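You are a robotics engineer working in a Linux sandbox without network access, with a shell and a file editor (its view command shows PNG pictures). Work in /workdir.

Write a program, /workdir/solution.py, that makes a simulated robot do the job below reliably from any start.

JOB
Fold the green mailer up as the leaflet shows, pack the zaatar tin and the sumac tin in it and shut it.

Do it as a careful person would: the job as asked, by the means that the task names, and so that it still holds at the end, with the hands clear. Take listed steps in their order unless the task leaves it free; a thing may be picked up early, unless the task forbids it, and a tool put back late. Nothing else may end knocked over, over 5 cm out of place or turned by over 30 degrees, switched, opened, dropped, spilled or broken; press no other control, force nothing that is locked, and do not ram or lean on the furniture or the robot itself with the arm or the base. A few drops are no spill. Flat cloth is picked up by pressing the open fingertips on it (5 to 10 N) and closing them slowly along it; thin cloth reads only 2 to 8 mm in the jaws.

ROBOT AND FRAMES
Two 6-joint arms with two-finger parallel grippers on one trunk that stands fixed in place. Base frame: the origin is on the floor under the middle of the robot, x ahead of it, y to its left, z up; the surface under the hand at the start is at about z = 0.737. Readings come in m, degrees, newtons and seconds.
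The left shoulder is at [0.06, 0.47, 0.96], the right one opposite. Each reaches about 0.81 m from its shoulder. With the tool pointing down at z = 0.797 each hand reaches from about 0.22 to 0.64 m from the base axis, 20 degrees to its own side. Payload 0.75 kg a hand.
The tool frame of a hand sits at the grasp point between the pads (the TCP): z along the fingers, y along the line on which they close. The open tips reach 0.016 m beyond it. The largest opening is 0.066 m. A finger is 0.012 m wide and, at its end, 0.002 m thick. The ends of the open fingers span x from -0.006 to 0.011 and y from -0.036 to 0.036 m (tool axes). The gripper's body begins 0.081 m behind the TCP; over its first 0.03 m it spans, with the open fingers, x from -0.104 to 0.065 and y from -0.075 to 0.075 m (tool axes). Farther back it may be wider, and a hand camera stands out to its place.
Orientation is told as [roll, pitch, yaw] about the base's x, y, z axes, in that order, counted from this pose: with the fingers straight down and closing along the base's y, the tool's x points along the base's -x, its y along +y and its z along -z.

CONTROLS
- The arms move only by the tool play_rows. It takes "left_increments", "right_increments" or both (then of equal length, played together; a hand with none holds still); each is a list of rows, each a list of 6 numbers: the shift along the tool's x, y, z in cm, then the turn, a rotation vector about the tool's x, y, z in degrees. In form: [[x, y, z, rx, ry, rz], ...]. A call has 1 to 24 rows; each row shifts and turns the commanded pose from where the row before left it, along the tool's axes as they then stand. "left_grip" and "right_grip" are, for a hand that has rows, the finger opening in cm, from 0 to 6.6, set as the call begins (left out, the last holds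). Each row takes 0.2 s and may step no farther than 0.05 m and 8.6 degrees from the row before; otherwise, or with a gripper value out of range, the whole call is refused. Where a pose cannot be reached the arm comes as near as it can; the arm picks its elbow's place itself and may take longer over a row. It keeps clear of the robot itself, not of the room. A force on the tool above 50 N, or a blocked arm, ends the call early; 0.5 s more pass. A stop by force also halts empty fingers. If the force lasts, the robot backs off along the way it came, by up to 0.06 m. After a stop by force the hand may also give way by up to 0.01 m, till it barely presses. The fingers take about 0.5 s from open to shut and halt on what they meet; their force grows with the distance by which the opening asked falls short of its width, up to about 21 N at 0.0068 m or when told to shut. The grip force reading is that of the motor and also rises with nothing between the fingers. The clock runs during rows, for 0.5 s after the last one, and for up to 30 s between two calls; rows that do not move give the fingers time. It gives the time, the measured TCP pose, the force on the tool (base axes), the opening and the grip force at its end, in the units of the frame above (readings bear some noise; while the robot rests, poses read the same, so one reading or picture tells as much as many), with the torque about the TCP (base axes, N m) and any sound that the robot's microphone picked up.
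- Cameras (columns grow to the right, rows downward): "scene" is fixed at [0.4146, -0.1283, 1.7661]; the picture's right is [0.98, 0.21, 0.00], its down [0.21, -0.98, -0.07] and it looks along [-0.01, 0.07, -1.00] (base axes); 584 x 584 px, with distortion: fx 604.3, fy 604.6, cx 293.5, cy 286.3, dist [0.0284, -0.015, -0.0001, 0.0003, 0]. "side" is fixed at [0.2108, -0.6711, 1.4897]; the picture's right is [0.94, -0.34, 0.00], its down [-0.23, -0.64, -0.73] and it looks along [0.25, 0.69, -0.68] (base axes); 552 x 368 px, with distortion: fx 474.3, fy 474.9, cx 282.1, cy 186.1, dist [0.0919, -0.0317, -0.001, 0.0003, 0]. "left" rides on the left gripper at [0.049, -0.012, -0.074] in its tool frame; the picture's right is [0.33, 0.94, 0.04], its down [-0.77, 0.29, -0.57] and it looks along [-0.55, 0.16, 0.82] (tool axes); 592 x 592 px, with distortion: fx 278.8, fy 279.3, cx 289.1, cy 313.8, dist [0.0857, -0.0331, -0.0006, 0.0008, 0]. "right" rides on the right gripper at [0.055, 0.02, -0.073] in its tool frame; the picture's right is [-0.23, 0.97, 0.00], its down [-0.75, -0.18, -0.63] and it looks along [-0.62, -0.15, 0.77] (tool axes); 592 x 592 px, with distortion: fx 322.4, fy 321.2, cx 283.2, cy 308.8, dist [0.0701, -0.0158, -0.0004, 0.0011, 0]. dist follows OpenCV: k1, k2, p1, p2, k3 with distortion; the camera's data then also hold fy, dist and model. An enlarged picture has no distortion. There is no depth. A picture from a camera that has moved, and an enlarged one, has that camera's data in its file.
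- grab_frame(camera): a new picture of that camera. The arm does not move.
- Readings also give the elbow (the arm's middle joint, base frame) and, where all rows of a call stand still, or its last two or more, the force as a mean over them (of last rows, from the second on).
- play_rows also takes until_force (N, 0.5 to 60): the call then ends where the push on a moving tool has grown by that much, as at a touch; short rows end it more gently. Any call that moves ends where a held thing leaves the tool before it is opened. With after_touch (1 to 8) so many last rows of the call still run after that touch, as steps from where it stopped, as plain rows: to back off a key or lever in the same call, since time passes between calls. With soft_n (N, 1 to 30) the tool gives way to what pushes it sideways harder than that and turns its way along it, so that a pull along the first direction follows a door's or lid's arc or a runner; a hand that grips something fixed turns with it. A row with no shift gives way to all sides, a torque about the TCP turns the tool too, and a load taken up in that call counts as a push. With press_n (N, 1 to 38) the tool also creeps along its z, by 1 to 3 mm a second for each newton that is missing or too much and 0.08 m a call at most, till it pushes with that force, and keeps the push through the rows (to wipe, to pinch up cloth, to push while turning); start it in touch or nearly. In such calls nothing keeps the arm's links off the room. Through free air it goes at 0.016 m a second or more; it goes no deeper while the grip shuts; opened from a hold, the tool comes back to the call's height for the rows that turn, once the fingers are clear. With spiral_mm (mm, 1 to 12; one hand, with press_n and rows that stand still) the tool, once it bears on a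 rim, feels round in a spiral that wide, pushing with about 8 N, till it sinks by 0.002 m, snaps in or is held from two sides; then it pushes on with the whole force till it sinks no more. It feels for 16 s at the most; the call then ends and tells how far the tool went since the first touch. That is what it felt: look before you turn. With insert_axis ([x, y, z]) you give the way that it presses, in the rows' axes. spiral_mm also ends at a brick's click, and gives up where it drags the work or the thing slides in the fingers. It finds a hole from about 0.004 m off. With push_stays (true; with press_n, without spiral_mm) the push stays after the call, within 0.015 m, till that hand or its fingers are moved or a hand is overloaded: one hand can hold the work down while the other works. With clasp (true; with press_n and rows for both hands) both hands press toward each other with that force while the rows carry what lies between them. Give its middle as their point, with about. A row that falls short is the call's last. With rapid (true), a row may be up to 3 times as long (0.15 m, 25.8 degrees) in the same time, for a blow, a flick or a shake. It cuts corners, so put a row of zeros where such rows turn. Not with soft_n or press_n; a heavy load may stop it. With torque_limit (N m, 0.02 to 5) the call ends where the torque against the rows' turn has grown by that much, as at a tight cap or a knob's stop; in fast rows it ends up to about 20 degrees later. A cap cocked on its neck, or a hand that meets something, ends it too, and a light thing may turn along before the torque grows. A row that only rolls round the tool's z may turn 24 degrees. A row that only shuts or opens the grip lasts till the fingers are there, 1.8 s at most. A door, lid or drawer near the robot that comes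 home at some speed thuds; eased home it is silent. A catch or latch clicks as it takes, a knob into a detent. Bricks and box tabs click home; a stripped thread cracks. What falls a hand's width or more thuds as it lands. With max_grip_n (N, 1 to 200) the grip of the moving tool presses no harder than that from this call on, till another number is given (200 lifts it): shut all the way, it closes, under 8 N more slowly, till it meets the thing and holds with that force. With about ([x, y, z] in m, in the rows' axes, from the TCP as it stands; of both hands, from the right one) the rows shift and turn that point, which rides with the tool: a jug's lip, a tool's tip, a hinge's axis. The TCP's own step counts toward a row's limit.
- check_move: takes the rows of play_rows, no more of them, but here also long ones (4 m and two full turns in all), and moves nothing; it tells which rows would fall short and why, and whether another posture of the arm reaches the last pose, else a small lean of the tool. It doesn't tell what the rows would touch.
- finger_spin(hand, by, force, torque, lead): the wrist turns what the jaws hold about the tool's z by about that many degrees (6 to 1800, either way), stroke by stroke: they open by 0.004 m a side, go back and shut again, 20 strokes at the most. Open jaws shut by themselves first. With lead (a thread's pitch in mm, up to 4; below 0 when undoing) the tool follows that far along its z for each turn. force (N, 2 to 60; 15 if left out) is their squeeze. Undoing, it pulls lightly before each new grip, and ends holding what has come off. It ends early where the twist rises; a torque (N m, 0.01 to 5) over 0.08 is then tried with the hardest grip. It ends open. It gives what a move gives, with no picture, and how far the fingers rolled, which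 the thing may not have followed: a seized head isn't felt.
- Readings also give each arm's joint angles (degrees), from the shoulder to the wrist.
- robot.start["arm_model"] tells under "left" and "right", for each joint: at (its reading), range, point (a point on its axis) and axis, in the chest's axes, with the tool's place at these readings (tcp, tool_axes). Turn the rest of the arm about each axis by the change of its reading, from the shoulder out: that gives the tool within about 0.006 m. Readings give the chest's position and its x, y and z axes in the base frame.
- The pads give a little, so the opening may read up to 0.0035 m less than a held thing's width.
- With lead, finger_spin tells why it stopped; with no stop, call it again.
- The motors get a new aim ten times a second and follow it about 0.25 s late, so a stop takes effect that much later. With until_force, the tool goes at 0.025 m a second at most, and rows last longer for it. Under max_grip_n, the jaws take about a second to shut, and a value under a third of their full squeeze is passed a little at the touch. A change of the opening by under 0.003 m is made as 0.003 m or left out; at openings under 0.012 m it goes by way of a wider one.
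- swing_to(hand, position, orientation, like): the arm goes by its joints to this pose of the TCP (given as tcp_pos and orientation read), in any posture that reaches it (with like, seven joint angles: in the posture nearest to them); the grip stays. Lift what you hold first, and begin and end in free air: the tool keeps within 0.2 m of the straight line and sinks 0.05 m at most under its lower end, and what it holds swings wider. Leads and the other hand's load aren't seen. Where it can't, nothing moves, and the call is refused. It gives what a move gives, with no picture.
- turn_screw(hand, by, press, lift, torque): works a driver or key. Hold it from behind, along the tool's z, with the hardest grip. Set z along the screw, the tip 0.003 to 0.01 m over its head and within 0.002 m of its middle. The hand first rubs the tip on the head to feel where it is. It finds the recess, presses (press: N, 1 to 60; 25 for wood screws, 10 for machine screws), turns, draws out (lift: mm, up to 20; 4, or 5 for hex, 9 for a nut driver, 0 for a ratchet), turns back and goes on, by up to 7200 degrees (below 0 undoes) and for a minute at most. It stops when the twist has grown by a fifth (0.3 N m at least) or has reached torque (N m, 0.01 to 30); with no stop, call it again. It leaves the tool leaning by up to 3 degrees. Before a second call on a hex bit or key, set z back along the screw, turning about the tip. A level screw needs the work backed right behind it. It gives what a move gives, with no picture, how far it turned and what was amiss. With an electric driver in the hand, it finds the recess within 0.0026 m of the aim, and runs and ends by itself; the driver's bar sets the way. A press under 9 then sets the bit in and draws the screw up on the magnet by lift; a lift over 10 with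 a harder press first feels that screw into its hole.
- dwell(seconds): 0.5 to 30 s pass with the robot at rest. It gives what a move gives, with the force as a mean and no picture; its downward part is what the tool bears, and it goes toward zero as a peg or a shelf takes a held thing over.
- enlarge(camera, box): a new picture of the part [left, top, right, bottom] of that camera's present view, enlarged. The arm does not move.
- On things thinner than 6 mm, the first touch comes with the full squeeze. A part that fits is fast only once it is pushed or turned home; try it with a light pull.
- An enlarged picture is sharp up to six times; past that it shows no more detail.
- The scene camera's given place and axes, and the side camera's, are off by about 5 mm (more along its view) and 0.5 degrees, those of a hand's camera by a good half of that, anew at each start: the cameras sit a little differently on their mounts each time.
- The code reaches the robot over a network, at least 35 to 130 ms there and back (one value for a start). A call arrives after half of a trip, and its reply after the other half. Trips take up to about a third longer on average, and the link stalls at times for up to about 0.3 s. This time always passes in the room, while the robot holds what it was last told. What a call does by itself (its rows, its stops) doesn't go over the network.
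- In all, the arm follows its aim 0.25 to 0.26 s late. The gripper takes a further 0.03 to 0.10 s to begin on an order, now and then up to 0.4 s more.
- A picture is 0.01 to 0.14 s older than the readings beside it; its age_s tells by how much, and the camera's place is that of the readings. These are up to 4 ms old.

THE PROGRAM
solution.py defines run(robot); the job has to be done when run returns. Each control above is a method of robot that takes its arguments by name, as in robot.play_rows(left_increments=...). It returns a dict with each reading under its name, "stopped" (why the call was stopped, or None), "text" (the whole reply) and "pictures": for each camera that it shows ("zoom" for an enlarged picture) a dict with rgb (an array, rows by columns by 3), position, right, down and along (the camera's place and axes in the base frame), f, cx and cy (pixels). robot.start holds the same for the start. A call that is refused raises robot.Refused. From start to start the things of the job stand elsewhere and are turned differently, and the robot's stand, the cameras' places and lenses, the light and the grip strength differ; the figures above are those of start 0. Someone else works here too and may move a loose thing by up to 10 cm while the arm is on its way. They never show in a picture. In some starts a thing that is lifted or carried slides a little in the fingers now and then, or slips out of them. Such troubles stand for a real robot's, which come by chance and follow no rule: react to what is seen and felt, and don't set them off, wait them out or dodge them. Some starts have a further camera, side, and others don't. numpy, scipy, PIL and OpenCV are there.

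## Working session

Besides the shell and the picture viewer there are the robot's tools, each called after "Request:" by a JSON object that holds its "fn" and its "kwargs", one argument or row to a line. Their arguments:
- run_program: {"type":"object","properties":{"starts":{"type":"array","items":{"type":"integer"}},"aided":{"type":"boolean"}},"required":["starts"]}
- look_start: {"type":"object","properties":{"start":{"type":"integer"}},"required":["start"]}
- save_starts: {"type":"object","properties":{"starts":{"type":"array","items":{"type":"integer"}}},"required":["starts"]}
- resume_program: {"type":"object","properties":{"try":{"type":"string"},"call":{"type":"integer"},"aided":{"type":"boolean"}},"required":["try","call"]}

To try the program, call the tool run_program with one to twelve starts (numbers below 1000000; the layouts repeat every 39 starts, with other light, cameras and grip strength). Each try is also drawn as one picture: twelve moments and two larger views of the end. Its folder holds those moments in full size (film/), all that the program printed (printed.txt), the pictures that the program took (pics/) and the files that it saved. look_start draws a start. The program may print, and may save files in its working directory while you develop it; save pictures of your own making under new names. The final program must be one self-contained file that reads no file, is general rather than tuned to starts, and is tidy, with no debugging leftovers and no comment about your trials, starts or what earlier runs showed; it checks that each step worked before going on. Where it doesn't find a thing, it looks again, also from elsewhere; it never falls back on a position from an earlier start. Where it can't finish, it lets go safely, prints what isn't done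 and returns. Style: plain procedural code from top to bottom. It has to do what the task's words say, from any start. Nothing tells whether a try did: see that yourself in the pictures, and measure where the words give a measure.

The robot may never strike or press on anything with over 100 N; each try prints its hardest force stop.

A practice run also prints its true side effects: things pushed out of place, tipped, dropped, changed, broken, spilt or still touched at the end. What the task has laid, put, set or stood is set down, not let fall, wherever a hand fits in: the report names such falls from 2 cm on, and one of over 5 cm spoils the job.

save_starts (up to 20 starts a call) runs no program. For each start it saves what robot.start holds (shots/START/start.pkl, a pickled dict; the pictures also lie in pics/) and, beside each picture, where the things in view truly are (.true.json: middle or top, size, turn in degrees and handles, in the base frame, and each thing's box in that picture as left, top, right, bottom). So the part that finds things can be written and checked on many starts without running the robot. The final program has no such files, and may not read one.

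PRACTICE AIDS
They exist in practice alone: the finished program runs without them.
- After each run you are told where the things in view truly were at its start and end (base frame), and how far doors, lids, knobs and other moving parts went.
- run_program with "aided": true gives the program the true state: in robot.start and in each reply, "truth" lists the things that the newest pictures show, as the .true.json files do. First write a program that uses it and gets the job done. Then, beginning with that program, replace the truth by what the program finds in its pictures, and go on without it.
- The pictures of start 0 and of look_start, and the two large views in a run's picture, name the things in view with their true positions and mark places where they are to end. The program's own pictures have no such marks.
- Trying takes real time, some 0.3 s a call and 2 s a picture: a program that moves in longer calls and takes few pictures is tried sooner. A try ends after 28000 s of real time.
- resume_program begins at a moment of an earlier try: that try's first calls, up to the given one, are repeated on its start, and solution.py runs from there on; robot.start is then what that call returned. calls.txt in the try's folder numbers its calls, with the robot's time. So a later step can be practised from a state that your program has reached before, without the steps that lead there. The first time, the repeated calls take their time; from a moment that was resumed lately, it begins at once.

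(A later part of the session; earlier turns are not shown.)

```bash
cd /workdir && cat src/f_shut.py src/g_main.py src/dev.py; cat ed.py
```

```text
# ---------------------------------------------------------------- packing and shutting

def carry(side, goal):
    """The hand that holds the mailer slides it to goal (base frame)."""
    way = difference(S["box"], goal)
    move({side: [twist(way * part) @ aimed(side) for part in np.linspace(0, 1, 5)]}, 12, force={side: (0, 0, -2)})
    S["box"] = goal


def grasping(top, turn=0):
    """The left hand round a tin whose top is there (mailer's frame)."""
    return level((*top, turn)) @ tool((2, 0, -17), 15, 180, 180)


def take_tin(name):
    """Grips a tin where its neighbour and the trunk leave room. Gives the hand's pose."""
    top, other = (apply(np.linalg.inv(S["box"]), S["tins"][which]) for which in (name, TINS[name == TINS[0]]))

    def ease(turn):
        T = grasping(top, turn)
        fingers = apply(T, [(x, y, -12) for x in (-10, 10) for y in (-40, 40)])
        room = min(np.linalg.norm((fingers - other)[:, :2], axis=1).min() - 29, 20)
        return room - abs(turn - 60) / 20 - 100 * (not all(in_reach(1, S["box"] @ shifted(T, z=z)) for z in (0, 70)))

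    turn = max(range(0, 281, 10), key=ease)
    work(1, [shifted(grasping(top, turn), z=z) for z in (70, 45)], 35, 66, rest=2)
    seen = ring_middle(hand_picture(1), S["tins"][name])
    log('tin', name, turn, None if seen is None else seen - S["tins"][name])  # DEV
    check(seen is not None and np.linalg.norm(seen - S["tins"][name]) < 8, f"the {name} tin has been moved")
    pick = grasping(apply(np.linalg.inv(S["box"]), seen), turn)
    work(1, [shifted(pick, z=38), shifted(pick, z=26)], 6)
    show('above', [1])  # DEV
    pick = shifted(pick, *0.7 * (aimed(1) - here(1))[:2, 3])
    work(1, shifted(pick, z=6), 6)
    show('at', [1])  # DEV
    check(here(1)[2, 3] < pick[2, 3] + 12, f"a finger has come down on the {name} tin")
    work(1, pick, 6)
    work(1, pick, grip=0, rest=4)
    show(('grip', opening(1)), [1])  # DEV
    check(opening(1) > 42, f"the fingers missed the {name} tin")
    return pick


def set_tin_down(place):
    work(1, shifted(place, z=8), 6, rest=0)
    down = touch_down({1: shifted(place, z=2)}, 8)[1]
    show(('down', opening(1)), [1])  # DEV
    check(opening(1) > 42, "the tin slipped out of the fingers")
    work(1, down, grip=min(66, opening(1) + 9), rest=3)
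    work(1, [back_off(down, 25), back_off(down, 110)], 12, rest=0)


def pack_tin(name):
    """Takes a tin from where it stands, carries it low and sets it down in the mailer's free half."""
    other = S["tins"][TINS[name == TINS[0]]]
    taken = apply(np.linalg.inv(S["box"]), other)[1] if in_mailer(other) else 33
    top = np.array([6, np.clip(taken - np.copysign(70, taken), -48, 48), CARD / 2 + TIN])
    pick, place = take_tin(name), grasping(top)
    beside = shifted(place, -25, 150 - top[1])
    try:
        work(1, [shifted(pick, z=40), shifted(beside, z=45)], 20, rest=0)
        check(opening(1) > 42, "the tin slipped out of the fingers")
        work(1, [shifted(beside, 0, -10, 74), shifted(place, -20, 40 - top[1], 74), shifted(place, -4, 0, 30)], 20)
    except Failed:
        if opening(1) > 42:
            work(1, [shifted(here(1), z=30), shifted(pick, z=75), shifted(pick, z=30)], 20)
            set_tin_down(pick)
        raise
    show(('over', opening(1)), [1])  # DEV
    set_tin_down(place)
    S["tins"][name] = apply(S["box"], top)


def fold_wings():
    """Both hands fold the wings in, and lower the lid till the side walls keep them.

    The right hand keeps its wing pinched and carries the lid; the left one makes room and only leans a pad on its wing.
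    """
    name, angles = ("wing", 1), dict(S["angles"])

    def at(side, wing, lid=angles["lid"], rise=None, gap=CARD):
        hinge, slant = crease(name, {**angles, "lid": lid}), -62 if side > 0 else -78
        return mirrored(pad(hinge, wing, (28, -82, -CARD / 2), rise or wing, slant, gap) @ pose((6, 0, 0)), side)

    def leaning(lid):
        return shifted(at(1, 98, rise=42, gap=22), *(at(1, 98, lid) - at(1, 98))[:3, 3])

    start = {side: angles["wing", side] for side in HAND}
    for distances, step, grip, rest in (((90, 35), 35, 24, 0), ((0,), 8, 24, 1), ((0,), 8, 0, 4)):
        move({side: [back_off(at(side, start[side]), d) for d in distances] for side in HAND},
             step, dict.fromkeys(HAND, grip), rest=rest)
    zshow(('pinch', opening(1), opening(-1)), 0)  # DEV
    for left, right in ((45, 35), (102, 35), (58, 58), (46, 98)):
        goal = {1: left, -1: right}
        move({side: [at(side, a) for a in np.linspace(start[side], goal[side], 7)[1:]] for side in HAND},
             force=dict.fromkeys(HAND, (0, 0, -4)), rest=0)
        start = goal
    zshow((left, right), 0)  # DEV
    move({1: leaning(angles["lid"]), -1: at(-1, 98)}, 6, {1: 22}, {1: (0, -3, -1), -1: (0, 0, -8)})
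    zshow('fork', 0)  # DEV
    lids = np.linspace(angles["lid"], 36, 9)
    move({1: [leaning(lid) for lid in lids], -1: [at(-1, 98, lid) for lid in lids]}, 6, force={1: (0, -3, -1), -1: (-1, 0, -9)})
    zshow(36, 0)  # DEV
    work(1, [shifted(leaning(36), y=8), shifted(back_off(leaning(36), 20), y=25), shifted(on_lid(50), 0, 110, 40)], 15, rest=0)
    last = at(-1, 90, 50)
    move({-1: [at(-1, 92, 43), last]}, 6, force={-1: (0, 0, -6)}, rest=0)
    work(1, [shifted(on_lid(50), 10, 0, 30), on_lid(48)], 15, 0, rest=0)
    work(1, on_lid(50), force=(-1, 0, -4))
    move({-1: last}, grip={-1: 16}, rest=2)
    zshow('open', 0)  # DEV
    move({-1: [back_off(last, 26), shifted(back_off(last, 26), y=-45), shifted(last, 0, -100, 60)]}, 12, rest=0)
    work(1, [on_lid(lid) for lid in (56, 62, 68)], 8, force=(0, 0, -7))
    zshow('down', 1)  # DEV
    work(1, [on_lid(lid) for lid in (62, 56, 52)], 8, force=(0, 0, -2))


def on_lid(lid):
    return tool(apply(panel("lid", {"back": 90, "lid": lid}), (70, 35, -CARD)), 20, 90, 90)


def bend_tuck():
    """While the left hand bears on the lid, the right one takes the tuck flap by its side and twists it round its crease."""
    angles = look(-1, {"lid": 52, ("wing", 1): 88, ("wing", -1): 88})

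    def at(tuck):
        return pinching("tuck", tuck, (32, 65), 80, -1, angles)

    def twist_through(tucks, shares):
        move({1: [on_lid(52)] * len(tucks), -1: [mirrored(at(tuck), -1) for tuck in tucks]},
             force={1: [(0, 0, -2 - 4 * share) for share in shares], -1: [(0, 0, 4 * share) for share in shares]})

    work(-1, [back_off(at(angles["tuck"]), distance) for distance in (80, 30)], 35, 26, rest=0)
    pinch(-1, at(angles["tuck"]))
    twist_through(np.linspace(angles["tuck"], 104, 12), np.minimum(np.arange(12) / 2, 1))
    zshow('twisted', 0)  # DEV
    twist_through(np.linspace(104, 52, 6), np.linspace(1, 0, 6))
    work(-1, at(52), grip=16, rest=2)
    work(-1, [back_off(at(52), 30), shifted(back_off(at(52), 70), z=50)], 15, rest=0)
    work(1, [shifted(on_lid(52), 5, 0, 20), shifted(on_lid(52), 20, 80, 60)], 15, rest=0)


def shut_lid():
    """The right hand backs the mailer. One left finger leads the tuck flap inside the front wall, the other presses the lid."""
    angles, gap = dict(S["angles"]), 45
    backing = tool((63, 16, 46), 56, 68, -112)

    def astride(lid, tuck):
        return pad(crease("tuck", {**angles, "lid": lid}), tuck, (34, -6, -CARD / 2), -33, 14, -gap)

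    def follow(path, newtons, down):
        push = np.array([(-cos(lid + tuck), 0, -sin(lid + tuck)) for lid, tuck in path]) * np.reshape(newtons, (-1, 1))
        move({1: [astride(*both) for both in path], -1: [mirrored(backing, -1)] * len(path)}, 4,
             force={1: push - (0, 0, down), -1: push * (-0.8, 0, 0)})

    start, bent = (angles["lid"], angles["tuck"]), (55, 120)
    work(-1, [shifted(backing, 10, 60, 90), shifted(backing, 10, 0, 30)], 35, 0, rest=0)
    work(-1, [shifted(backing, 10), backing], 8)
    work(1, [shifted(astride(*start), 0, 60, 50), shifted(astride(*start), z=20)], 35, gap, rest=0)
    zshow('backed', 0)  # DEV
    follow(np.linspace(start, bent, 12), np.minimum(np.arange(12) * 0.7, 5), 0)
    zshow('bent', 0)  # DEV
    follow(np.linspace(bent, (72, 114), 4)[1:], 4, 6)
    zshow('low', 0)  # DEV
    follow([(72, 114)], 4, 6 + np.clip((here(1) - aimed(1))[2, 3], 0, 8))
    zshow('in', 0)  # DEV

    def pressing(lid):
        point = apply(panel("lid", {**angles, "lid": lid}), (80, -6, -CARD / 2))
        return pad(pose(point), 0, (0, 0, 0), np.interp(lid, (72, 78, 90), (118, 92, 84)), 14, gap)

    move({1: [pressing(lid) for lid in (74, 78, 84, 90)], -1: [mirrored(backing, -1)] * 4}, 3, force={1: (0, 0, -8)})
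    work(1, pressing(90), force=(0, 0, -18))
    zshow('home', 1)  # DEV
    work(-1, [shifted(backing, 10), shifted(backing, 10, 0, 30), shifted(backing, 10, 90, 80)], 20, rest=0)
    lift_off([1], 100)


# ---------------------------------------------------------------- the job, step by step

def lift_panel(side, name, rest, *how):
    """Prises a panel up till its edge stays off the table; rest holds the angles to be expected then."""
    for _ in range(3):
        if as_left(side)[name] < 0.55 * rest[name]:
            prise_up(side, name, *how)
            look(side, rest)
    check(as_left(side)[name] >= 0.55 * rest[name], "the card does not come off the table")


def slide_blank(x, tolerance):
    """Brings the blank that far ahead; far to the right it is turned a little, which suits the right wrist."""
    goal = level((x, *S["box"][1:3, 3], -2 - S["box"][1, 3] / 17))
    for _ in range(3):
        if not close_to(goal, tolerance, 5):
            drag_blank(goal)
            look(1), look(-1)
    check(close_to(goal, tolerance, 5), "the blank does not slide to its place")


def lift_back_wall():
    slide_blank(305, 20)
    hold_down(1, tool((-30, 65, 4), 28, 90, -90), 30)
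    look(-1)
    lift_panel(-1, "back", {"back": 12}, (158, 98), {"back": 44}, 22, 30, 1, 22, (80, 90), 7, 1.5)
    work(-1, push_over(-1, "back", (158, 98), 22, 40, 1, 10, (75, 92), 88, 9, 2), 20)
    check(look(-1, {"back": 36})["back"] > 25, "the back wall fell back")
    lift_off([1], 110)


def crease_back_wall():
    slide_blank(394, 12)
    hold_down(1, tool((-5, 180, 4), 28, 90, -90), 30, 60)
    work(-1, push_over(-1, "back", (158, 98), 25, 40, 1, 10, (80, 92), 142, 20, 2), 20)
    check(look(-1, {"back": 68})["back"] > 55, "the back wall fell back")
    lift_off([1], 110)


def raise_front_wall():
    """Ends with the right hand holding the wall upright."""
    if S["angles"]["front"] > 36:
        return hold_front(-1)
    ear, over = ("front ear", 1), tool((-30, 150, 120), 27, 90, 90)
    work(1, over, 40)
    hold_down(1, tool((-9, 35, 4), 27, 90, 90), 32, 44)
    if look(-1)["front"] < 13:
        lift_panel(-1, ear, {ear: 20}, (55, 21), {ear: 45}, 0, 40, 1, 0, (86, 104), 5, 2)
        lift_by_ear(-1, 8, 1)
        check(look(-1, {"front": 21, ear: 32})["front"] >= 13, "the front wall fell back")
    push_over(-1, "front", (55, -47), -16, 44, 1, 0, (82, 90), 86, 12, 5)
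    upright = pinching("front", 90, (25, -52), -20, 1, {})
    pinch(-1, upright)
    work(-1, upright, force=(0, 0, -20))
    S["angles"]["front"] = 90
    lift_off([1], 110)
    work(1, over, 40)


def keep_front(side):
    """Sees to it that this hand holds the front wall, and has the other one look."""
    if opening(side) >= 7:
        hold_front(side, 25 + 5 * bool(S["locked"]))
    look(-side)


def fold_ears(side):
    if S["angles"]["back"] < 57 and S["angles"]["back ear", side] < 24:
        keep_front(1)
        work(-1, push_over(-1, "back", (158, 98), 25, 40, 1, 10, (80, 92), 96, 20, 1), 20)
        check(look(-1, {"back": 65})["back"] > 45, "the back wall fell back")
    keep_front(-side)
    for wall, goal, rest, posture in (("back", 75, 35, (46, 108, -85)), ("back", 172, 88, (26, 150, -152)),
                                      ("front", 168, 90, (21, 90, -160))):
        ear = (wall + " ear", 1)
        for _ in range(2):
            if as_left(side)[ear] < rest - 11:
                sweep_ear(side, wall, goal, posture)
                look(side, {ear: rest, "back": S["angles"]["back"]})
        check(as_left(side)[ear] >= rest - 15, f"the {wall} ear does not stay folded")


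def lift_side_wall(side):
    outer, top, inner = SIDE_WALL
    keep_front(-side)
    if as_left(side)[outer] < 30:
        lift_panel(side, inner, {top: 4, inner: 17}, (53.1, 16), {top: 24, inner: 34}, 0, 40, -1, 0, (86, 98), 6, 3)
        raise_side(side)
        check(look(side, {outer: 46, top: 7, inner: 36}, VIEWS[::-1])[outer] >= 30, "the side wall fell back")


def lock_side_wall(side):
    outer, top, inner = SIDE_WALL
    if S["locked"]:
        keep_front(-side)
    else:
        hold_front(side, 33, 12)
        look(-side)
        hold_ears(-side)
        let_go(side)
        angles = look(side, {"front": 90, "back": 90})
        check(min(angles["front"], angles["back"]) > 83, "the walls are not held upright")
    iron_top(side)
    look(side, {outer: 50, top: 46, inner: 45}, VIEWS[::-1])
    roll_in(side)
    check(look(side, dict.fromkeys(SIDE_WALL, 90))[outer] > 76, "the tabs did not catch")
    S["locked"] += ["front", "back"] + [(name, side) for name in ("outer", "top", "inner", "front ear", "back ear")]
    S["angles"].update(dict.fromkeys(S["locked"], 90))
    if opening(-side) >= 7:
        lift_off([-side], 100)
        look(-side, {("front ear", 1): 90, ("back ear", 1): 87})


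def centre_box():
    keep_front(-1)
    carry(-1, level((375, 0, S["box"][2, 3], 0)))
    let_go(-1)
    look(-1)
    park(-1)


def pack(name):
    look(1)
    if not in_mailer(find_tin(name)):
        pack_tin(name)


def fold_lid():
    look(-1)
    if look(1)["lid"] < 36:
        fold_wings()
    else:
        work(1, [shifted(on_lid(52), 20, 80, 60), shifted(on_lid(52), 10, 0, 30)], 35, 0, rest=0)
        work(1, on_lid(52), 8, force=(0, 0, -2))
    bend_tuck()
    look(-1, {"lid": 49, "tuck": 50})
    angles = look(1)
    check(angles["lid"] > 36 and angles["tuck"] > 25, "the wings are not inside")


def close_lid():
    shut_lid()
    check(look(1, {"lid": 90, "tuck": 90})["lid"] > 84, "the lid sprang open")
    S["locked"] = list(PANELS)


def push_box_aside():
    """The open left fingers push the shut mailer to the right till the board's place is free."""
    home, half = S["board home"]
    goal = home[1, 3] - abs(home[1, :2]) @ half - 135
    if S["box"][1, 3] > goal + 15:
        path = [tool((0, y, 24), 26, 90, 90) for y in np.linspace(120, 101 + goal - S["box"][1, 3], 6)]
        park(-1)
        work(1, [shifted(path[0], y=10, z=100), shifted(path[0], z=20)], 35, 66, rest=0)
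        work(1, path, 8)
        work(1, [shifted(path[-1], y=15), shifted(path[-1], y=50, z=100)], 20, rest=0)
        S["box"] = S["box"] @ pose((0, goal - S["box"][1, 3], 0))
    park(1)
    look(-1)
    check(S["box"][1, 3] < goal + 30, "the mailer does not slide aside")
    park(-1)


def put_board_back():
    S.update(box=pose(), angles={}, tins={})
    way = np.zeros(3)
    for _ in range(4):
        ends = apply(S["board"], [(-30, 0, 0), (30, 0, 0)])
        S["board"] = find_board([ends + way * part for part in np.linspace(1, 0, 1 + int(np.linalg.norm(way) / 40))])[0]
        way = (S["board home"][0] - S["board"])[:3, 3] * (1, 1, 0)
        if np.linalg.norm(way) < 15:
            return park(1)
        slide_board(way)
    raise Failed("the board does not slide back")


def withdraw():
    """Both hands let go and rise clear of the work."""
    for side in sorted(HAND, key=lambda side: -S["force"][side][2]):
        start = here(side)
        if start[2, 3] < 145 or opening(side) < 60:
            move({side: start}, grip={side: min(66, opening(side) + 12)}, rest=2)
            move({side: [shifted(back_off(start, 25), z=12), shifted(back_off(start, 45), y=20 * side, z=80)]}, 12, rest=0)


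def attempt(step, *arguments):
    """Does a step. Where it fails, the hands let go and look again, and it is begun anew."""
    for again in (True, True, False):
        try:
            return step(*arguments)
        except Failed as trouble:
            failed(step, trouble)  # DEV
            if not again:
                raise
        withdraw()
        if S["angles"]:
            for side in HAND:
                look(side, {name: angle for name, angle in as_left(side).items()
                            if name[1] != -1 and name not in as_left(side, dict.fromkeys(S["locked"]))})


STEPS = [("making room for the blank", make_room),
         ("truing the arms", calibrate),
         ("lifting the back wall", lift_back_wall),
         ("creasing the back wall", crease_back_wall),
         ("raising the front wall", raise_front_wall),
         ("folding the left ears", fold_ears, 1),
         ("folding the right ears", fold_ears, -1),
         ("raising the right side wall", lift_side_wall, -1),
         ("locking the right side wall", lock_side_wall, -1),
         ("raising the left side wall", lift_side_wall, 1),
         ("locking the left side wall", lock_side_wall, 1),
         ("bringing the box to the middle", centre_box),
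         ("packing the zaatar tin", pack, "zaatar"),
         ("packing the sumac tin", pack, "sumac"),
         ("folding the wings and the tuck flap", fold_lid),
         ("shutting the lid", close_lid),
         ("pushing the mailer off the board's place", push_box_aside),
         ("putting the board back", put_board_back)]


def run(robot):
    begin(robot)
    for done, (_, step, *arguments) in enumerate(STEPS):
        if not stage(robot, done): continue  # DEV
        try:
            attempt(step, *arguments)
        except (Failed, robot.Refused) as trouble:
            print(f"Stopped: {trouble}. Not done:", ", ".join(title for title, *_ in STEPS[done:][:2]))  # DEV [:2]
            try:
                withdraw()
            except (Failed, robot.Refused):
                print("The hands could not be taken clear.")
            return


import os;os.environ.update(OMP_NUM_THREADS="1");cv2.setNumThreads(1)
import pickle
np.set_printoptions(suppress=True,precision=1,linewidth=200)
TN={'front':'front wall','back':'back wall','lid':'lid','tuck':'tuck flap'}
for g,n in HAND.items():
    TN.update({('outer',g):n+' outer wall',('top',g):n+' wall top',('inner',g):n+' inner wall',('front ear',g):n+' front ear',('back ear',g):n+' back ear',('wing',g):n+' lid wing'})
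def short(k): return k if isinstance(k,str) else k[0].replace('front ','f').replace('back ','b')+'.LR'[k[1]]
def truth(r=None): return {t['name'].replace('green mailer','').strip():t for t in (r or S['reply']).get('truth',[])}
def true_box(r=None):
    T=truth(r);m=T[''];return level((*(np.array(m['centre'])*1000),m['yaw']+90))
def show(tag,hs=(),r=None):
    T=TR;m=truth(r).get('');A=S.setdefault('true',{});ch=[]
    for k,v in TN.items():
        if v in T and abs(T[v]['now']-A.get(k,0))>0.9: ch.append(f"{short(k)}={T[v]['now']:.0f}");A[k]=T[v]['now']
    b=''
    if m:
        d=difference(S['box'],true_box(r))[[0,1,2,5]].round().astype(int).tolist()+[m['tilt']]
        if d!=S.get('lastd'): b='box'+str(d).replace(' ','')
        S['lastd']=d
    f=lambda a:str(np.round(a).astype(int).tolist()).replace(' ','')
    log(tag,*['.LR'[g]+'e'+f((here(g)-aimed(g))[:3,3])+'F'+f(S['reply'][HAND[g]+'_wrist_force']) for g in hs],b,*ch,*[l for l in S['reply']['text'].split('\n') if l and not l.startswith(('left','right','chest','t:'))])
TR={};CNT=[0]
class Spy:
    def __init__(s,rb): s.rb=rb;s.start=rb and rb.start;s.Refused=rb and rb.Refused
    def __getattr__(s,n):
        def f(**k):
            r=getattr(s.rb,n)(**k);TR.update({k:dict(v,n=CNT[0]) for k,v in truth(r).items()} if 'truth' in r else {});CNT[0]+=n=='check_move'
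            if any(w in r['text'].lower() for w in('click','sound','thud','crack')): log('SOUND',{k:v for k,v in r.items() if 'sound' in k or 'hear' in k})
            return r
        return f
def save(tag='state'):
    pickle.dump({k:v for k,v in S.items() if k not in('robot',)},open(tag+'.pkl','wb'));log('saved',tag,'t',S['reply']['t'])
def load(robot,run,tag='state'):
    import glob
    S.update(pickle.load(open(glob.glob(f'/workdir/runs/{run}*/{tag}.pkl')[0],'rb')));S['robot']=Spy(robot)
def snap(name='side',r=170):
    if name not in S['cameras']: room_picture(name)
    return room_picture(name,apply(S['box'],[(x,y,z) for x in(-r*.7,r*.7) for y in(-r,r) for z in(0,r)]))
def tangles():
    T=TR;A=dict(S['angles'])
    for k,v in TN.items():
        if v in T: A[k]=T[v]['now']
    return A
def keep(p,tag):
    n=S['nk']=S.get('nk',0)+1
    pickle.dump(dict(pics=[{k:v for k,v in q.items() if k not in('smooth','card')} for q in p],box=S['box'],angles=dict(S['angles']),tag=tag,true={k:TR[v]['now'] for k,v in TN.items() if v in TR and TR[v]['n']>CNT[0]-len(p)},hands={g:here(g) for g in HAND},gaps={g:opening(g) for g in HAND}),open(f'look{n:02d}.pkl','wb'))
def tlook(sides,tag=''):
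    """aided stand-in for look()"""
    P=[hand_picture(g) for g in sides]+[snap('scene',215)];T=TR
    if S.get('zs'): zshow('',sides[0])
    for k,v in TN.items():
        if v in T: S['angles'][k]=T[v]['now']
    if '' in T:
        tb=level((*(np.array(T['']['centre'])*1000),T['']['yaw']+90))
        if 'toff' not in S: S['toff']=S['box']@np.linalg.inv(tb)
        d=difference(S['box'],S['toff']@tb);S['box']=S['box']@level((d[0],d[1],0,d[5]))
    print('LOOK',tag,*[f'{short(k)}={v:.0f}' for k,v in S['angles'].items() if abs(v)>1.5 and abs(v-S.get('la',{}).get(k,0))>.9],'' in T and (d[[0,1,5]].round().astype(int).tolist(),T['']['tilt']));S['la']=dict(S['angles'])
    keep(P,tag)
def zshow(tag,g,cam='side'):
    hs=[g] if g else HAND
    if not S.get('zs'): return show(tag,hs)
    if not S.get('side',1): cam='scene'
    if cam not in S['cameras']: room_picture(cam)
    room_picture(cam,apply(S['box'],[(x,y*g,z) for x in(-70,70) for y in(70,210) for z in(0,130)] if S['zs']==1 else [(x,y,z) for x in(-80,80) for y in(-110,110) for z in(0,190)]))
    if S['zs']==3: S['robot'].grab_frame(camera=HAND[-g or 1])
    show(tag,hs)
def guard(f):
    import traceback
    try: f()
    except Exception as e: print('EXC',repr(e)[:200],*[f'{t.name}:{t.lineno}' for t in traceback.extract_tb(e.__traceback__)[1:]])
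def looked(before,exp,e):
    o=[]
    for k,v in S['angles'].items():
        t=TR.get(TN[k]);t=t['now'] if t and t['n']>=CNT[0]-1 else None
        bad=t is not None and abs(t-v)>3
        if k in exp or abs(v-before[1].get(k,0))>4 or bad: o.append(f'{short(k)}={v:.0f}'+(f'/{t:.0f}' if bad else '?'*(t is None)))
    d=difference(before[0],S['box'])[[0,1,5]].round().astype(int).tolist();m=TR.get('')
    if m and m['n']>=CNT[0]-1:
        tb=level((*(np.array(m['centre'])*1000),m['yaw']+90));S.setdefault('toff',S['box']@np.linalg.inv(tb));er=difference(S['box'],S['toff']@tb)[[0,1,5]]
        if abs(er).max()>2.5 or m['tilt']: o.append(f"ERR{er}t{m['tilt']}")
    log('L%d'%S['nk'],*o,*([d] if max(map(abs,d))>2 else []),round(e))
def log(*a):
    print(*a,file=open('log.txt','a'))
    if OPT.get('talk'): print(*a)
def failed(step,e):
    import traceback
    a=('FAIL t',S['reply']['t'],str(e)[:110],*[f'{t.name}:{t.lineno}' for t in traceback.extract_tb(e.__traceback__)[1:] if t.name not in('work','move','play','check')])
    print(*a);print(*a,file=open('log.txt','a'));S['angles'] and snap('side' if S.get('side',1) else 'scene')
    S['fails']=S.get('fails',0)+1
    if OPT.get('stop') and S['fails']>=OPT['stop']: raise SystemExit
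OPT={}
def stage(robot,n):
    """OPT: run (state to load), first, last, set"""
    if n==0: S['robot']=Spy(robot);S['side']='side' in robot.start.get('pictures',{})
    if n<OPT.get('first',0) or n>OPT.get('last',99): return False
    if n==OPT.get('first',0):
        if 'run' in OPT: load(robot,OPT['run'],OPT.get('tag',f's{n}'))
        S.update(zs=0,verbose=0,fails=0,fine=None);S.update(OPT.get('set',{}))
    else: save(f's{n}')
    return True
_play=play
def play(commands,grip,**o):
    """S['fine']=(function name, rows): play in pieces and show each"""
    import inspect
    n=S.get('fine')
    if not n or n[0] not in [f.function for f in inspect.stack()]: return _play(commands,grip,**o)
    k=max(map(len,commands.values()))
    if k<n[2]: return _play(commands,grip,**o),show(('p',k,here(n[3])[:3,3].round().astype(int).tolist()),[n[3]])
    for i in range(0,k,n[1]):
        _play({g:c[i:i+n[1]] for g,c in commands.items()},grip,**o)
        zshow((i,here(n[3])[:3,3].round().astype(int).tolist(),(S['command'][n[3]]-read_pose(n[3]))[:3,3].round().astype(int).tolist()),n[3])
import re
def sub(f,a,b):
    s=open(f).read();assert s.count(a)==1,(s.count(a),a);open(f,'w').write(s.replace(a,b))
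def setfn(f,name,code):
    s=open(f).read();m=re.search(r'^def '+name+r'\(.*?\n\n\n',s,re.S|re.M);code=code.strip('\n');code=code+'\n\n\n' if code else ''
    open(f,'w').write(s[:m.start()]+code+s[m.end():] if m else s+code)
A,B,C,D='src/a_arm.py','src/b_box.py','src/c_eye.py','src/d_job.py'
E='src/e_fold.py'
F='src/f_shut.py'
G='src/g_main.py'
```

```bash
cd /workdir && cat src/b_box.py src/c_eye.py
```

```text
# ---------------------------------------------------------------- the mailer

def symmetric(half):
    return half + [(x, -y) for x, y in half[::-1]]


CARD, BOARD, TIN = 3.0, 10, 28  # thicknesses
TINS = ("zaatar", "sumac")
EAR = [(0, 3.5), (51, 3.5), (55, 7), (55, 37.5), (30.5, 51), (0, 53.5)]
WING = [(0, 2), (11.8, 5), (20.8, 12), (30.3, 23), (38.1, 36), (46.1, 52.5), (46.1, 92), (0, 108.5)]

# Each panel: its parent, its crease's place and heading in the parent's frame, and its outline in
# its own frame, in which x runs away from the crease and z points into the finished box.
PANELS = {
    "bottom": (None, (0, 0), 0, symmetric([(59, 93.2), (-59, 93.2)])),
    "front": ("bottom", (-59, 0), 180, symmetric([(44.4, 2.8), (47.2, 7.8), (55, 11), (55, 90), (0, 90)])),
    "back": ("bottom", (59, 0), 0, symmetric([(55, 90), (0, 90)])),
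    "lid": ("back", (55, 0), 0, symmetric([(115, 82.3), (0, 82.3)])),
    "tuck": ("lid", (115, 0), 0,
             symmetric([(49.3, 55.6), (47.6, 64), (42.9, 71.2), (35.7, 75.9), (27.3, 77.6), (0, 77.6)])),
}
for g in HAND:
    PANELS["outer", g] = ("bottom", (0, 93.2 * g), 90 * g, symmetric([(55.1, 60.5), (0, 60.5)]))
    PANELS["top", g] = (("outer", g), (55.1, 0), 0, symmetric([(6.9, 56.2), (0, 56.5)]))
    PANELS["inner", g] = (("top", g), (6.9, 0), 0, symmetric([(53.1, 53.5), (0, 56.2)]))
    PANELS["front ear", g] = ("front", (0, -90 * g), -90 * g, [(x, y * g) for x, y in EAR][::g])
    PANELS["back ear", g] = ("back", (0, 90 * g), 90 * g, [(x, -y * g) for x, y in EAR][::-g])
    PANELS["wing", g] = ("lid", (0, 82.2 * g), 90 * g, [(x, -y * g) for x, y in WING][::-g])
SIDE_WALL = [("outer", 1), ("top", 1), ("inner", 1)]


def panels(angles):
    """The frames of all panels in the mailer's frame, with the creases at these angles."""
    frames = {None: np.eye(4)}
    for name, (parent, (x, y), turn, _) in PANELS.items():
        c, s, C, Z = cos(turn), sin(turn), cos(angles.get(name, 0)), sin(angles.get(name, 0))
        frames[name] = frames[parent] @ [[c * C, -s, -c * Z, x], [s * C, c, -s * Z, y], [Z, 0, C, 0], [0, 0, 0, 1]]
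    return frames


def crease(name, angles):
    """The frame of a panel as it would lie unfolded."""
    return panel(name, {**angles, name: 0})


def panel(name, angles):
    return panels(angles)[name]


def pad(hinge, angle, point, rise, slant, gap, flip=1, turn=0):
    """The hand with the end of its outer pad at a point of a panel that stands at angle about hinge.

    The hand itself stands at the angle rise about the hinge, slants along it and is turned about the
    upright. The fingers are gap apart; flip is the direction along the hinge in which the camera sits.
    """
    z = -np.array([cos(rise) * cos(slant), sin(slant), sin(rise) * cos(slant)])
    y = -flip * np.array([-sin(rise), 0, cos(rise)])
    axes = rot("z", turn) @ np.c_[np.cross(y, z), y, z]
    return hinge @ pose(rot("y", -angle) @ point, axes) @ pose((0, -flip * gap / 2, 0))


# ---------------------------------------------------------------- seeing

def stated_pose(picture):
    U, _, V = np.linalg.svd(np.c_[picture["right"], picture["down"], picture["along"]])
    return pose(np.array(picture["position"]) * 1000, U @ V)


def project(picture, points, camera=None):
    """Pixels of points in the base frame."""
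    camera = picture["pose"] if camera is None else camera
    seen = (np.asarray(points) - camera[:3, 3]) @ camera[:3, :3]
    return seen[..., :2] / np.maximum(seen[..., 2:], 1) * picture["f"] + (picture["cx"], picture["cy"])


def prepared(picture, camera):
    """The picture with its camera's pose, smoothed and freed of distortion."""
    f, cx, cy = picture["f"], picture["cx"], picture["cy"]
    lens, ideal = (np.array([[f, 0, cx], [0, fy, cy], [0, 0, 1]]) for fy in (picture.get("fy", f), f))
    maps = cv2.initUndistortRectifyMap(lens, np.array(picture.get("dist", [0.0] * 5)), None, ideal,
                                       picture["rgb"].shape[1::-1], cv2.CV_32F)
    smooth = cv2.GaussianBlur(picture["rgb"].astype(np.float32), (0, 0), 0.7)
    return dict(picture, pose=camera, smooth=cv2.remap(smooth, *maps, cv2.INTER_LINEAR, borderValue=[np.nan] * 3))


def hand_picture(side):
    picture = S["robot"].grab_frame(camera=HAND[side])["pictures"][HAND[side]]
    picture.update(side=side, bracket=np.linalg.inv(read_pose(side)) @ stated_pose(picture))
    picture = prepared(picture, forward(side, joints(side)) @ picture["bracket"] @ twist(S["mount"][side]))
    picture["card"], picture["free"] = card_evidence(picture)
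    return picture


def room_picture(name="scene", around=None):
    """A picture of a fixed camera, enlarged to the points around (base frame) if these are given."""
    if around is None:
        picture = S["cameras"][name] = S["robot"].grab_frame(camera=name)["pictures"][name]
    else:
        whole = S["cameras"][name]
        pixels = np.clip(project(whole, around, stated_pose(whole)), 0, whole["rgb"].shape[1::-1])
        box = [int(v) for v in (*pixels.min(0), *pixels.max(0))]
        picture = S["robot"].enlarge(camera=name, box=box)["pictures"]["zoom"]
    return prepared(picture, S["mount"].get(name, pose()) @ stated_pose(picture))


def colours(picture, pixels):
    """The colours at these pixels; NaN outside the picture."""
    where = [pixels[..., 1], pixels[..., 0]]
    return np.stack([map_coordinates(picture["smooth"][..., i], where, order=1, cval=np.nan) for i in range(3)], -1)


def greenness(rgb):
    return (rgb[..., 1] - rgb[..., 0]) / (rgb[..., 1] + rgb[..., 0] + 20)


def top_view(picture, height, xs, ys):
    """The picture laid on a level plane: rows follow xs, columns ys (base frame)."""
    x, y = np.meshgrid(xs, ys, indexing="ij")
    return colours(picture, project(picture, np.stack([x, y, np.full(x.shape, height)], -1)))


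def corners(name, angles):
    outline = np.array(PANELS[name][3])
    return apply(panel(name, angles), np.c_[outline, np.zeros(len(outline))])


def rim_points(name, spacing=4):
    """Points along a panel's edges and the edges' directions there, in the panel's frame."""
    outline = np.array([(x, y, 0) for x, y in PANELS[name][3]])
    points, directions = [], []
    for a, b in zip(outline, np.roll(outline, -1, 0)):
        count = int(np.linalg.norm(b - a) / spacing)
        points += [a + (b - a) * (i + 0.5) / count for i in range(count)]
        directions += [(b - a) / np.linalg.norm(b - a)] * count
    return np.array(points), np.array(directions)


def match_outline(picture, camera, box, angles, radius):
    """Seeks the mailer's outline within radius pixels of where the model has it.

    Gives the model's points (mailer's frame), the pixels found for them and the outline's normals there.
    """
    mask = np.zeros(picture["rgb"].shape[:2], np.uint8)
    points, normals = [], []
    for name in PANELS:
        rim, directions = rim_points(name)
        T = panel(name, angles)
        faces = [apply(T, rim + (0, 0, z)) for z in (-CARD / 2, CARD / 2)]
        low, high = (project(picture, apply(box, face), camera) for face in faces)
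        middle, ahead, inward = (project(picture, apply(box @ T, rim + d), camera)
                                 for d in (0, directions, np.cross((0, 0, 1), directions)))
        normal = (ahead - middle)[:, ::-1] * (1, -1)
        normal *= (np.sign(((middle - inward) * normal).sum(1)) / (np.linalg.norm(normal, axis=1) + 1e-9))[:, None]
        points.append(np.where(((high - low) * normal).sum(1)[:, None] > 0, faces[1], faces[0]))
        normals.append(normal)
        cv2.fillPoly(mask, [np.clip(middle, -3000, 3000).round().astype(np.int32)], 1)
    points, normals = np.vstack(points), np.vstack(normals)
    pixels = project(picture, apply(box, points), camera)
    free = sum(map_coordinates(mask, (pixels + normals * d).T[::-1], order=0, cval=1) for d in (2, 5, 9)) == 0
    points, normals, pixels = points[free], normals[free], pixels[free]

    steps = np.arange(-radius - 5, radius + 5.1, 0.5)
    rgb = colours(picture, pixels[:, None] + normals[:, None] * steps[:, None])
    red, green = rgb[..., 0], greenness(rgb)
    plausible = (green[:, :-20] > 0.07) & (green[:, 16:-4] < green[:, :-20] - 0.06) & (green[:, 16:-4] < 0.06)
    rise = np.nan_to_num(np.where(plausible, red[:, 12:-8] - red[:, 8:-12], 0))
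    near_peak = abs(np.arange(rise.shape[1]) - rise.argmax(1)[:, None]) <= 4
    weight = np.maximum(rise - 0.5 * rise.max(1)[:, None], 0) * near_peak
    found = pixels + normals * (weight @ steps[10:-10] / (weight.sum(1) + 1e-9))[:, None]
    good = rise.max(1) > 6
    return points[good], found[good], normals[good]


def fit_camera(picture, box, radii):
    """The camera's pose that fits the flat blank, the information matrix of that fit and its good points."""
    camera = picture["pose"]
    for radius in radii:
        points, found, normals = match_outline(picture, camera, box, {}, radius)
        points = apply(box, points)

        def misses(x):
            return np.r_[((project(picture, points, camera @ twist(x)) - found) * normals).sum(1), x * radius / 100]

        fit = least_squares(misses, np.zeros(6), loss="cauchy", f_scale=max(0.5, radius / 5), max_nfev=15)
        camera = camera @ twist(fit.x)
    return camera, fit.jac.T @ fit.jac, (abs(fit.fun) < 1).sum()


def level(x):
    return pose(x[:3], rot("z", x[3]))


def fit_box(pictures, box, angles, radii=(16, 8, 4, 3)):
    """The mailer's place on the table that fits these pictures, and the number of good points."""
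    for radius in radii:
        matches = [(picture, *match_outline(picture, picture["pose"], box, angles, radius)) for picture in pictures]

        def misses(x):
            T = box @ level((x[0], x[1], 0, x[2]))
            return np.concatenate([((project(picture, apply(T, points)) - found) * normals).sum(1)
                                   for picture, points, found, normals in matches] + [x / 5])

        fit = least_squares(misses, np.zeros(3), loss="cauchy", f_scale=max(0.7, radius / 5))
        box = box @ level((fit.x[0], fit.x[1], 0, fit.x[2]))
    return box, (abs(fit.fun) < 1.5).sum()


def seek_blank(picture, height):
    """The best match of the flat blank's shape among the green in a picture, and its score (1 is perfect)."""
    cell, half = 5, 64
    xs, ys = np.arange(-200, 950, cell), np.arange(-900, 700, cell)
    green = np.nan_to_num(np.clip((greenness(top_view(picture, height, xs, ys)) - 0.08) / 0.05, -1, 1))
    best = (-1, None)
    for turn in range(-90, 91, 3):
        shape = np.zeros((2 * half + 1,) * 2, np.float32)
        for name in PANELS:
            outline = (corners(name, {}) @ rot("z", turn).T)[:, 1::-1] / cell + half
            cv2.fillPoly(shape, [outline.round().astype(np.int32)], 1)
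        template = 2 * shape - cv2.dilate(shape, np.ones((11, 11)))
        _, score, _, (j, i) = cv2.minMaxLoc(cv2.matchTemplate(green.astype(np.float32), template, cv2.TM_CCORR))
        if score / abs(template).sum() > best[0]:
            best = (score / abs(template).sum(), level((xs[i + half], ys[j + half], height, turn)))
    return fit_box([picture], best[1], {}, (8, 4, 3))[0], best[0]


def solve_calibration(views):
    """Finds the joints' offsets, the hand cameras' seats and the blank's place from views of the blank."""
    box = S["box"]

    def camera(view, offsets, mount):
        return forward(view["side"], view["joints"] + offsets) @ view["bracket"] @ twist(mount)

    for view in views:
        plain = camera(view, 0, np.zeros(6))
        slack = np.array([difference(plain, camera(view, d, np.zeros(6))) for d in np.eye(6) * 0.08])
        view["whiten"] = np.linalg.inv(np.linalg.cholesky(slack.T @ slack + 2 * np.linalg.inv(view["information"])))

    def misses(x):
        placed, own = box @ level(x[24:]), {1: x[:12], -1: x[12:24]}
        return np.concatenate([view["whiten"] @ difference(placed @ view["seen"], camera(view, *own[view["side"]].reshape(2, 6)))
                               for view in views] + [x / ([1, 1, 1, 2, 2, 3, 3, 3, 3, 0.4, 0.4, 0.4] * 2 + [30] * 4)])

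    fit = least_squares(misses, np.zeros(28), loss="soft_l1", f_scale=2)
    for side, own in ((1, fit.x[:12]), (-1, fit.x[12:24])):
        S["offsets"][side], S["mount"][side] = own.reshape(2, 6)
        S["aim"][side] = forward(side, joints(side))
    S["box"] = box @ level(fit.x[24:])
    return np.median(abs(fit.fun))


def ring_middle(picture, near):
    """The middle of a label's white ring close to near (base frame), or None if there is no such ring."""
    xs, ys = (near[i] + np.arange(-40, 40.1, 0.5) for i in (0, 1))
    pale = np.nan_to_num(np.log(top_view(picture, near[2], xs, ys).min(2) + 30), nan=4.5)
    slope = np.gradient(cv2.GaussianBlur(pale, (0, 0), 1))
    slope = (slope / (np.hypot(*slope) + 0.03)).astype(np.float32)
    spokes, best = np.mgrid[-60:61, -60:61].astype(np.float32) / 2, (0.3, None)
    for radius in np.arange(17, 27, 0.5):
        ring = abs(np.hypot(*spokes) - radius) < 0.5
        fit = sum(cv2.matchTemplate(slope[k], spokes[k] * ring, cv2.TM_CCORR) for k in (0, 1))
        _, peak, _, (j, i) = cv2.minMaxLoc(fit / ring.sum() / radius)
        if peak > best[0]:
            best = (peak, np.array([xs[i + 60], ys[j + 60], near[2]]))
    return best[1]


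def seek_tin(picture, name, near, reach):
    """The middle of a tin's top within reach of near (base frame), or None if it does not show."""
    cell = 2
    xs, ys = (near[i] + np.arange(-reach - 44, reach + 45, cell) for i in (0, 1))
    rgb = top_view(picture, near[2], xs, ys)
    tint = -greenness(rgb) if name == "sumac" else np.minimum(greenness(rgb), greenness(rgb[..., ::-1]) - 0.08)
    tint = np.nan_to_num(tint).astype(np.float32)
    x, y = np.mgrid[-22:23, -22:23] * cell
    out, quarter = np.hypot(x, y), (x > 0) + 2 * (y > 0)

    def means(region):
        return [cv2.filter2D(tint, -1, (region & (quarter == i)) / (region & (quarter == i)).sum()) for i in range(4)]

    score = np.min(means((out > 9) & (out < 22)), 0) - np.sort(means((out > 34) & (out < 44)), 0)[2]
    for _ in range(4):
        _, peak, _, (j, i) = cv2.minMaxLoc(score)
        middle = ring_middle(picture, (xs[i], ys[j], near[2])) if peak > (0.12 if name == "sumac" else 0.04) else None
        if middle is not None:
            return middle
        cv2.circle(score, (j, i), 15, 0, -1)
    return None


def seek_board(picture, covered):
    """The board that lies under these points (base frame): its pose, half its length and width, and a score."""
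    span = np.arange(-165, 166)
    grid = np.stack(np.meshgrid(span, span[70:-70], 0, indexing="ij"), -1)[:, :, 0]
    best = (None, None, -1)
    for turn in np.arange(-90, 90, 1.5):
        frame = level((*np.mean(covered, 0), turn))
        margins = apply(np.linalg.inv(frame), covered).max(0) + 12
        rgb = colours(picture, project(picture, apply(frame, grid)))
        rgb = np.where((greenness(rgb) < 0.06)[..., None], np.log(rgb + 20), np.nan)
        sides = []
        for axis, band, sizes in ((0, rgb[:, 65:-65], (185, 240)), (1, rgb[95:-95], (95, 126))):
            change = np.clip(np.nan_to_num(np.gradient(band, axis=axis)), -0.03, 0.03)
            edge = np.linalg.norm(change.mean(1 - axis), axis=1) / 0.052
            at = np.arange(len(edge)) - len(edge) // 2
            size = at - at[:, None]
            allowed = (size > sizes[0]) & (size < sizes[1]) & (at > margins[axis]) & (at[:, None] < -margins[axis])
            _, sharp, _, (j, i) = cv2.minMaxLoc(np.outer(edge, edge) * allowed)
            sides.append(((at[i] + at[j]) / 2, size[i, j] / 2, sharp))
        middle, half, sharp = np.transpose(sides)
        if sharp.prod() ** 0.25 > best[2]:
            best = (frame @ pose((*middle, 0)), half, sharp.prod() ** 0.25)
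    return best


def hands_mask(picture):
    """Marks where the fingers and the other hand may hide things."""
    mask = np.zeros(picture["rgb"].shape[:2], np.uint8)
    for side in HAND:
        gap = opening(side) / 2
        # Each part tapers from one section (x from, x to, y from, y to, z) to another.
        parts = [((-8, 8, g * (gap - 2), g * (gap + 4), 2), (-28, 26, g * (gap - 2), g * (gap + 24), -66)) for g in HAND]
        if side != picture["side"]:
            parts += [((-28, 26, -gap - 24, gap + 24, -60), (-38, 34, -78, 78, -88)),
                      ((-38, 34, -78, 78, -84), (-38, 34, -78, 78, -116)),
                      ((-70, 68, -34, 34, -76), (-115, 40, -34, 34, -105)),
                      ((-115, 68, -34, 34, -100), (-115, 40, -34, 34, -155)),
                      ((-40, 40, -40, 40, -110), (-40, 40, -40, 40, -250))]
        for part in parts:
            points = [(x, y, cut[4]) for cut in np.linspace(*part, 12) for x in cut[:2] for y in cut[2:4]]
            points = apply(S["box"] @ here(side), points)
            points = points[apply(np.linalg.inv(picture["pose"]), points)[:, 2] > 8]
            if len(points):
                cv2.fillConvexPoly(mask, cv2.convexHull(project(picture, points).round().astype(np.int32)), 1)
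    return mask


def card_evidence(picture):
    """How much of each pixel shows the green face of the card, and where that can be told."""
    green = greenness(picture["smooth"])
    green, free = np.nan_to_num(green), (hands_mask(picture) == 0) & np.isfinite(green)
    card, rest = np.median(np.r_[green[free & (green > 0.11)], 0.2]), np.median(np.r_[green[free & (green < 0.08)], 0])
    return np.clip(0.5 + (green - 0.5 * card - 0.3 * rest) / (0.6 * card), 0, 1).astype(np.float32), free


def card_model():
    """Points along the cut edges, with their panels and directions, and a raster of each panel."""
    frames, rasters = panels({}), np.zeros((len(PANELS), 256, 256), np.uint8)
    for raster, name in zip(rasters, PANELS):
        cv2.fillPoly(raster, [np.round(np.add(PANELS[name][3], 128)).astype(np.int32)], 1)
    rims = []
    for i, name in enumerate(PANELS):
        for point, direction in zip(*rim_points(name, 2)):
            joined = [other for other in PANELS if name in (other, PANELS[other][0])]
            if all(abs(apply(np.linalg.inv(frames[other]) @ frames[name], point)[0]) > 0.5 for other in joined):
                rims.append((i, (*point, 1), direction))
    return *map(np.array, zip(*rims)), rasters


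def drawn(picture, box, angles):
    """The green that the mailer, placed and folded so, would show in a picture: its faces, but not its cut edges."""
    owner, points, directions, rasters = S["model"]
    frames = box @ np.array([*panels(angles).values()][1:])
    covered = np.zeros(picture["rgb"].shape[:2], np.uint8)
    for T, (*_, outline) in zip(frames, PANELS.values()):
        pixels = project(picture, apply(T, [(x, y, z) for x, y in outline for z in (-1.2, 1.2)]))
        cv2.fillConvexPoly(covered, cv2.convexHull((np.clip(pixels, -3000, 3000) * 16).astype(np.int32)), 1, shift=4)

    points = (frames[owner] @ points[..., None])[:, :3, 0]
    outward = np.cross((frames[owner, :3, :3] @ directions[..., None])[..., 0], frames[owner, :3, 2])
    eye = picture["pose"][:3, 3]
    depth = np.maximum((points - eye) @ picture["pose"][:3, 2], 60)
    area = 2 * CARD * ((eye - points) * outward).sum(1) * picture["f"] ** 2 / depth**3
    points, area = (points + outward * 0.5)[area > 0], area[area > 0]
    local = (np.vstack([eye, points]) - frames[:, None, :3, 3]) @ frames[:, :3, :3]
    part = local[:, :1, 2] / (local[:, :1, 2] - local[:, 1:, 2] + 1e-9)
    hit = np.clip(local[:, :1] + (local[:, 1:] - local[:, :1]) * part[..., None] + 128.5, 0, 255).astype(int)
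    hidden = (rasters[np.arange(len(frames))[:, None], hit[..., 1], hit[..., 0]] & (part > 0) & (part < 0.985)).any(0)
    pixels, green = project(picture, points).round().astype(int), covered.astype(np.float32)
    shown = ~hidden & ((pixels >= 0) & (pixels < green.shape[::-1])).all(1)
    np.subtract.at(green, (pixels[shown, 1], pixels[shown, 0]), area[shown])
    return green


def fit_mailer(pictures, loose):
    """The mailer's place and creases that fit the pictures, and the misfit; the loose creases may stand anywhere."""
    names = list(PANELS)[1:]
    known = np.array([S["angles"].get(name, 0) for name in names])
    # The unknowns: the creases' changes, the mailer's shift and turn, and a small shift of each camera.
    slack = [0.1 if name in S["locked"] else 25 if name in loose and name[0] != "top" else 2 for name in names]
    slack = np.r_[slack, 4, 4, 2, [0.7] * 2 * len(pictures)]
    unit = dict(zip(names, np.eye(len(slack))))

    def state(x):
        return S["box"] @ level(np.insert(x[len(names):], 2, 0)), dict(zip(names, known + x[:len(names)]))

    def misses(x, blur=2):
        (box, angles), parts = state(x), [x / slack]
        for picture, slip in zip(pictures, x[len(names) + 3:].reshape(-1, 2)):
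            miss = (drawn(picture, shifted(box, *picture["pose"][:3, :2] @ slip), angles) - picture["card"]) * picture["free"]
            for _ in range(blur):
                miss = cv2.pyrDown(miss) * 2
            parts.append(miss.ravel() / 2)
        return np.concatenate(parts)

    def best(candidates, blur=2):
        return min(candidates, key=lambda x: (misses(x, blur) ** 2).sum())

    def refined(x, blur):
        slopes = np.array([misses(x + d, blur) - misses(x - d, blur) for d in np.eye(len(x))]) / 2
        step = np.linalg.solve(slopes @ slopes.T, slopes @ misses(x, blur))
        return best([x - part * step for part in (0, 0.5, 1, 2, 4)], blur)

    x = np.zeros(len(slack))
    strides = np.eye(len(x))[len(names):len(names) + 3] * [[1], [1], [0.4]]
    for stride in (32,) * 5 + (16,) * 3:
        x = best([x, *(x + stride * strides), *(x - stride * strides)], 4)
    for blurs in ((3, 3), (3, 2, 2, 2)):
        for name in loose:
            turns, bends = np.arange(0, 112, 3), [0]
            if name[0] == "outer":
                turns, bends = turns[:32:2], [unit["inner", name[1]] * a for a in range(-60, 61, 12)]
            x = best([x] + [x + unit[name] * (a - state(x)[1][name]) + bend for a in turns for bend in bends])
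        for blur in blurs:
            x = refined(x, blur)
    return *state(x), (misses(x) ** 2).sum() / len(pictures)
```

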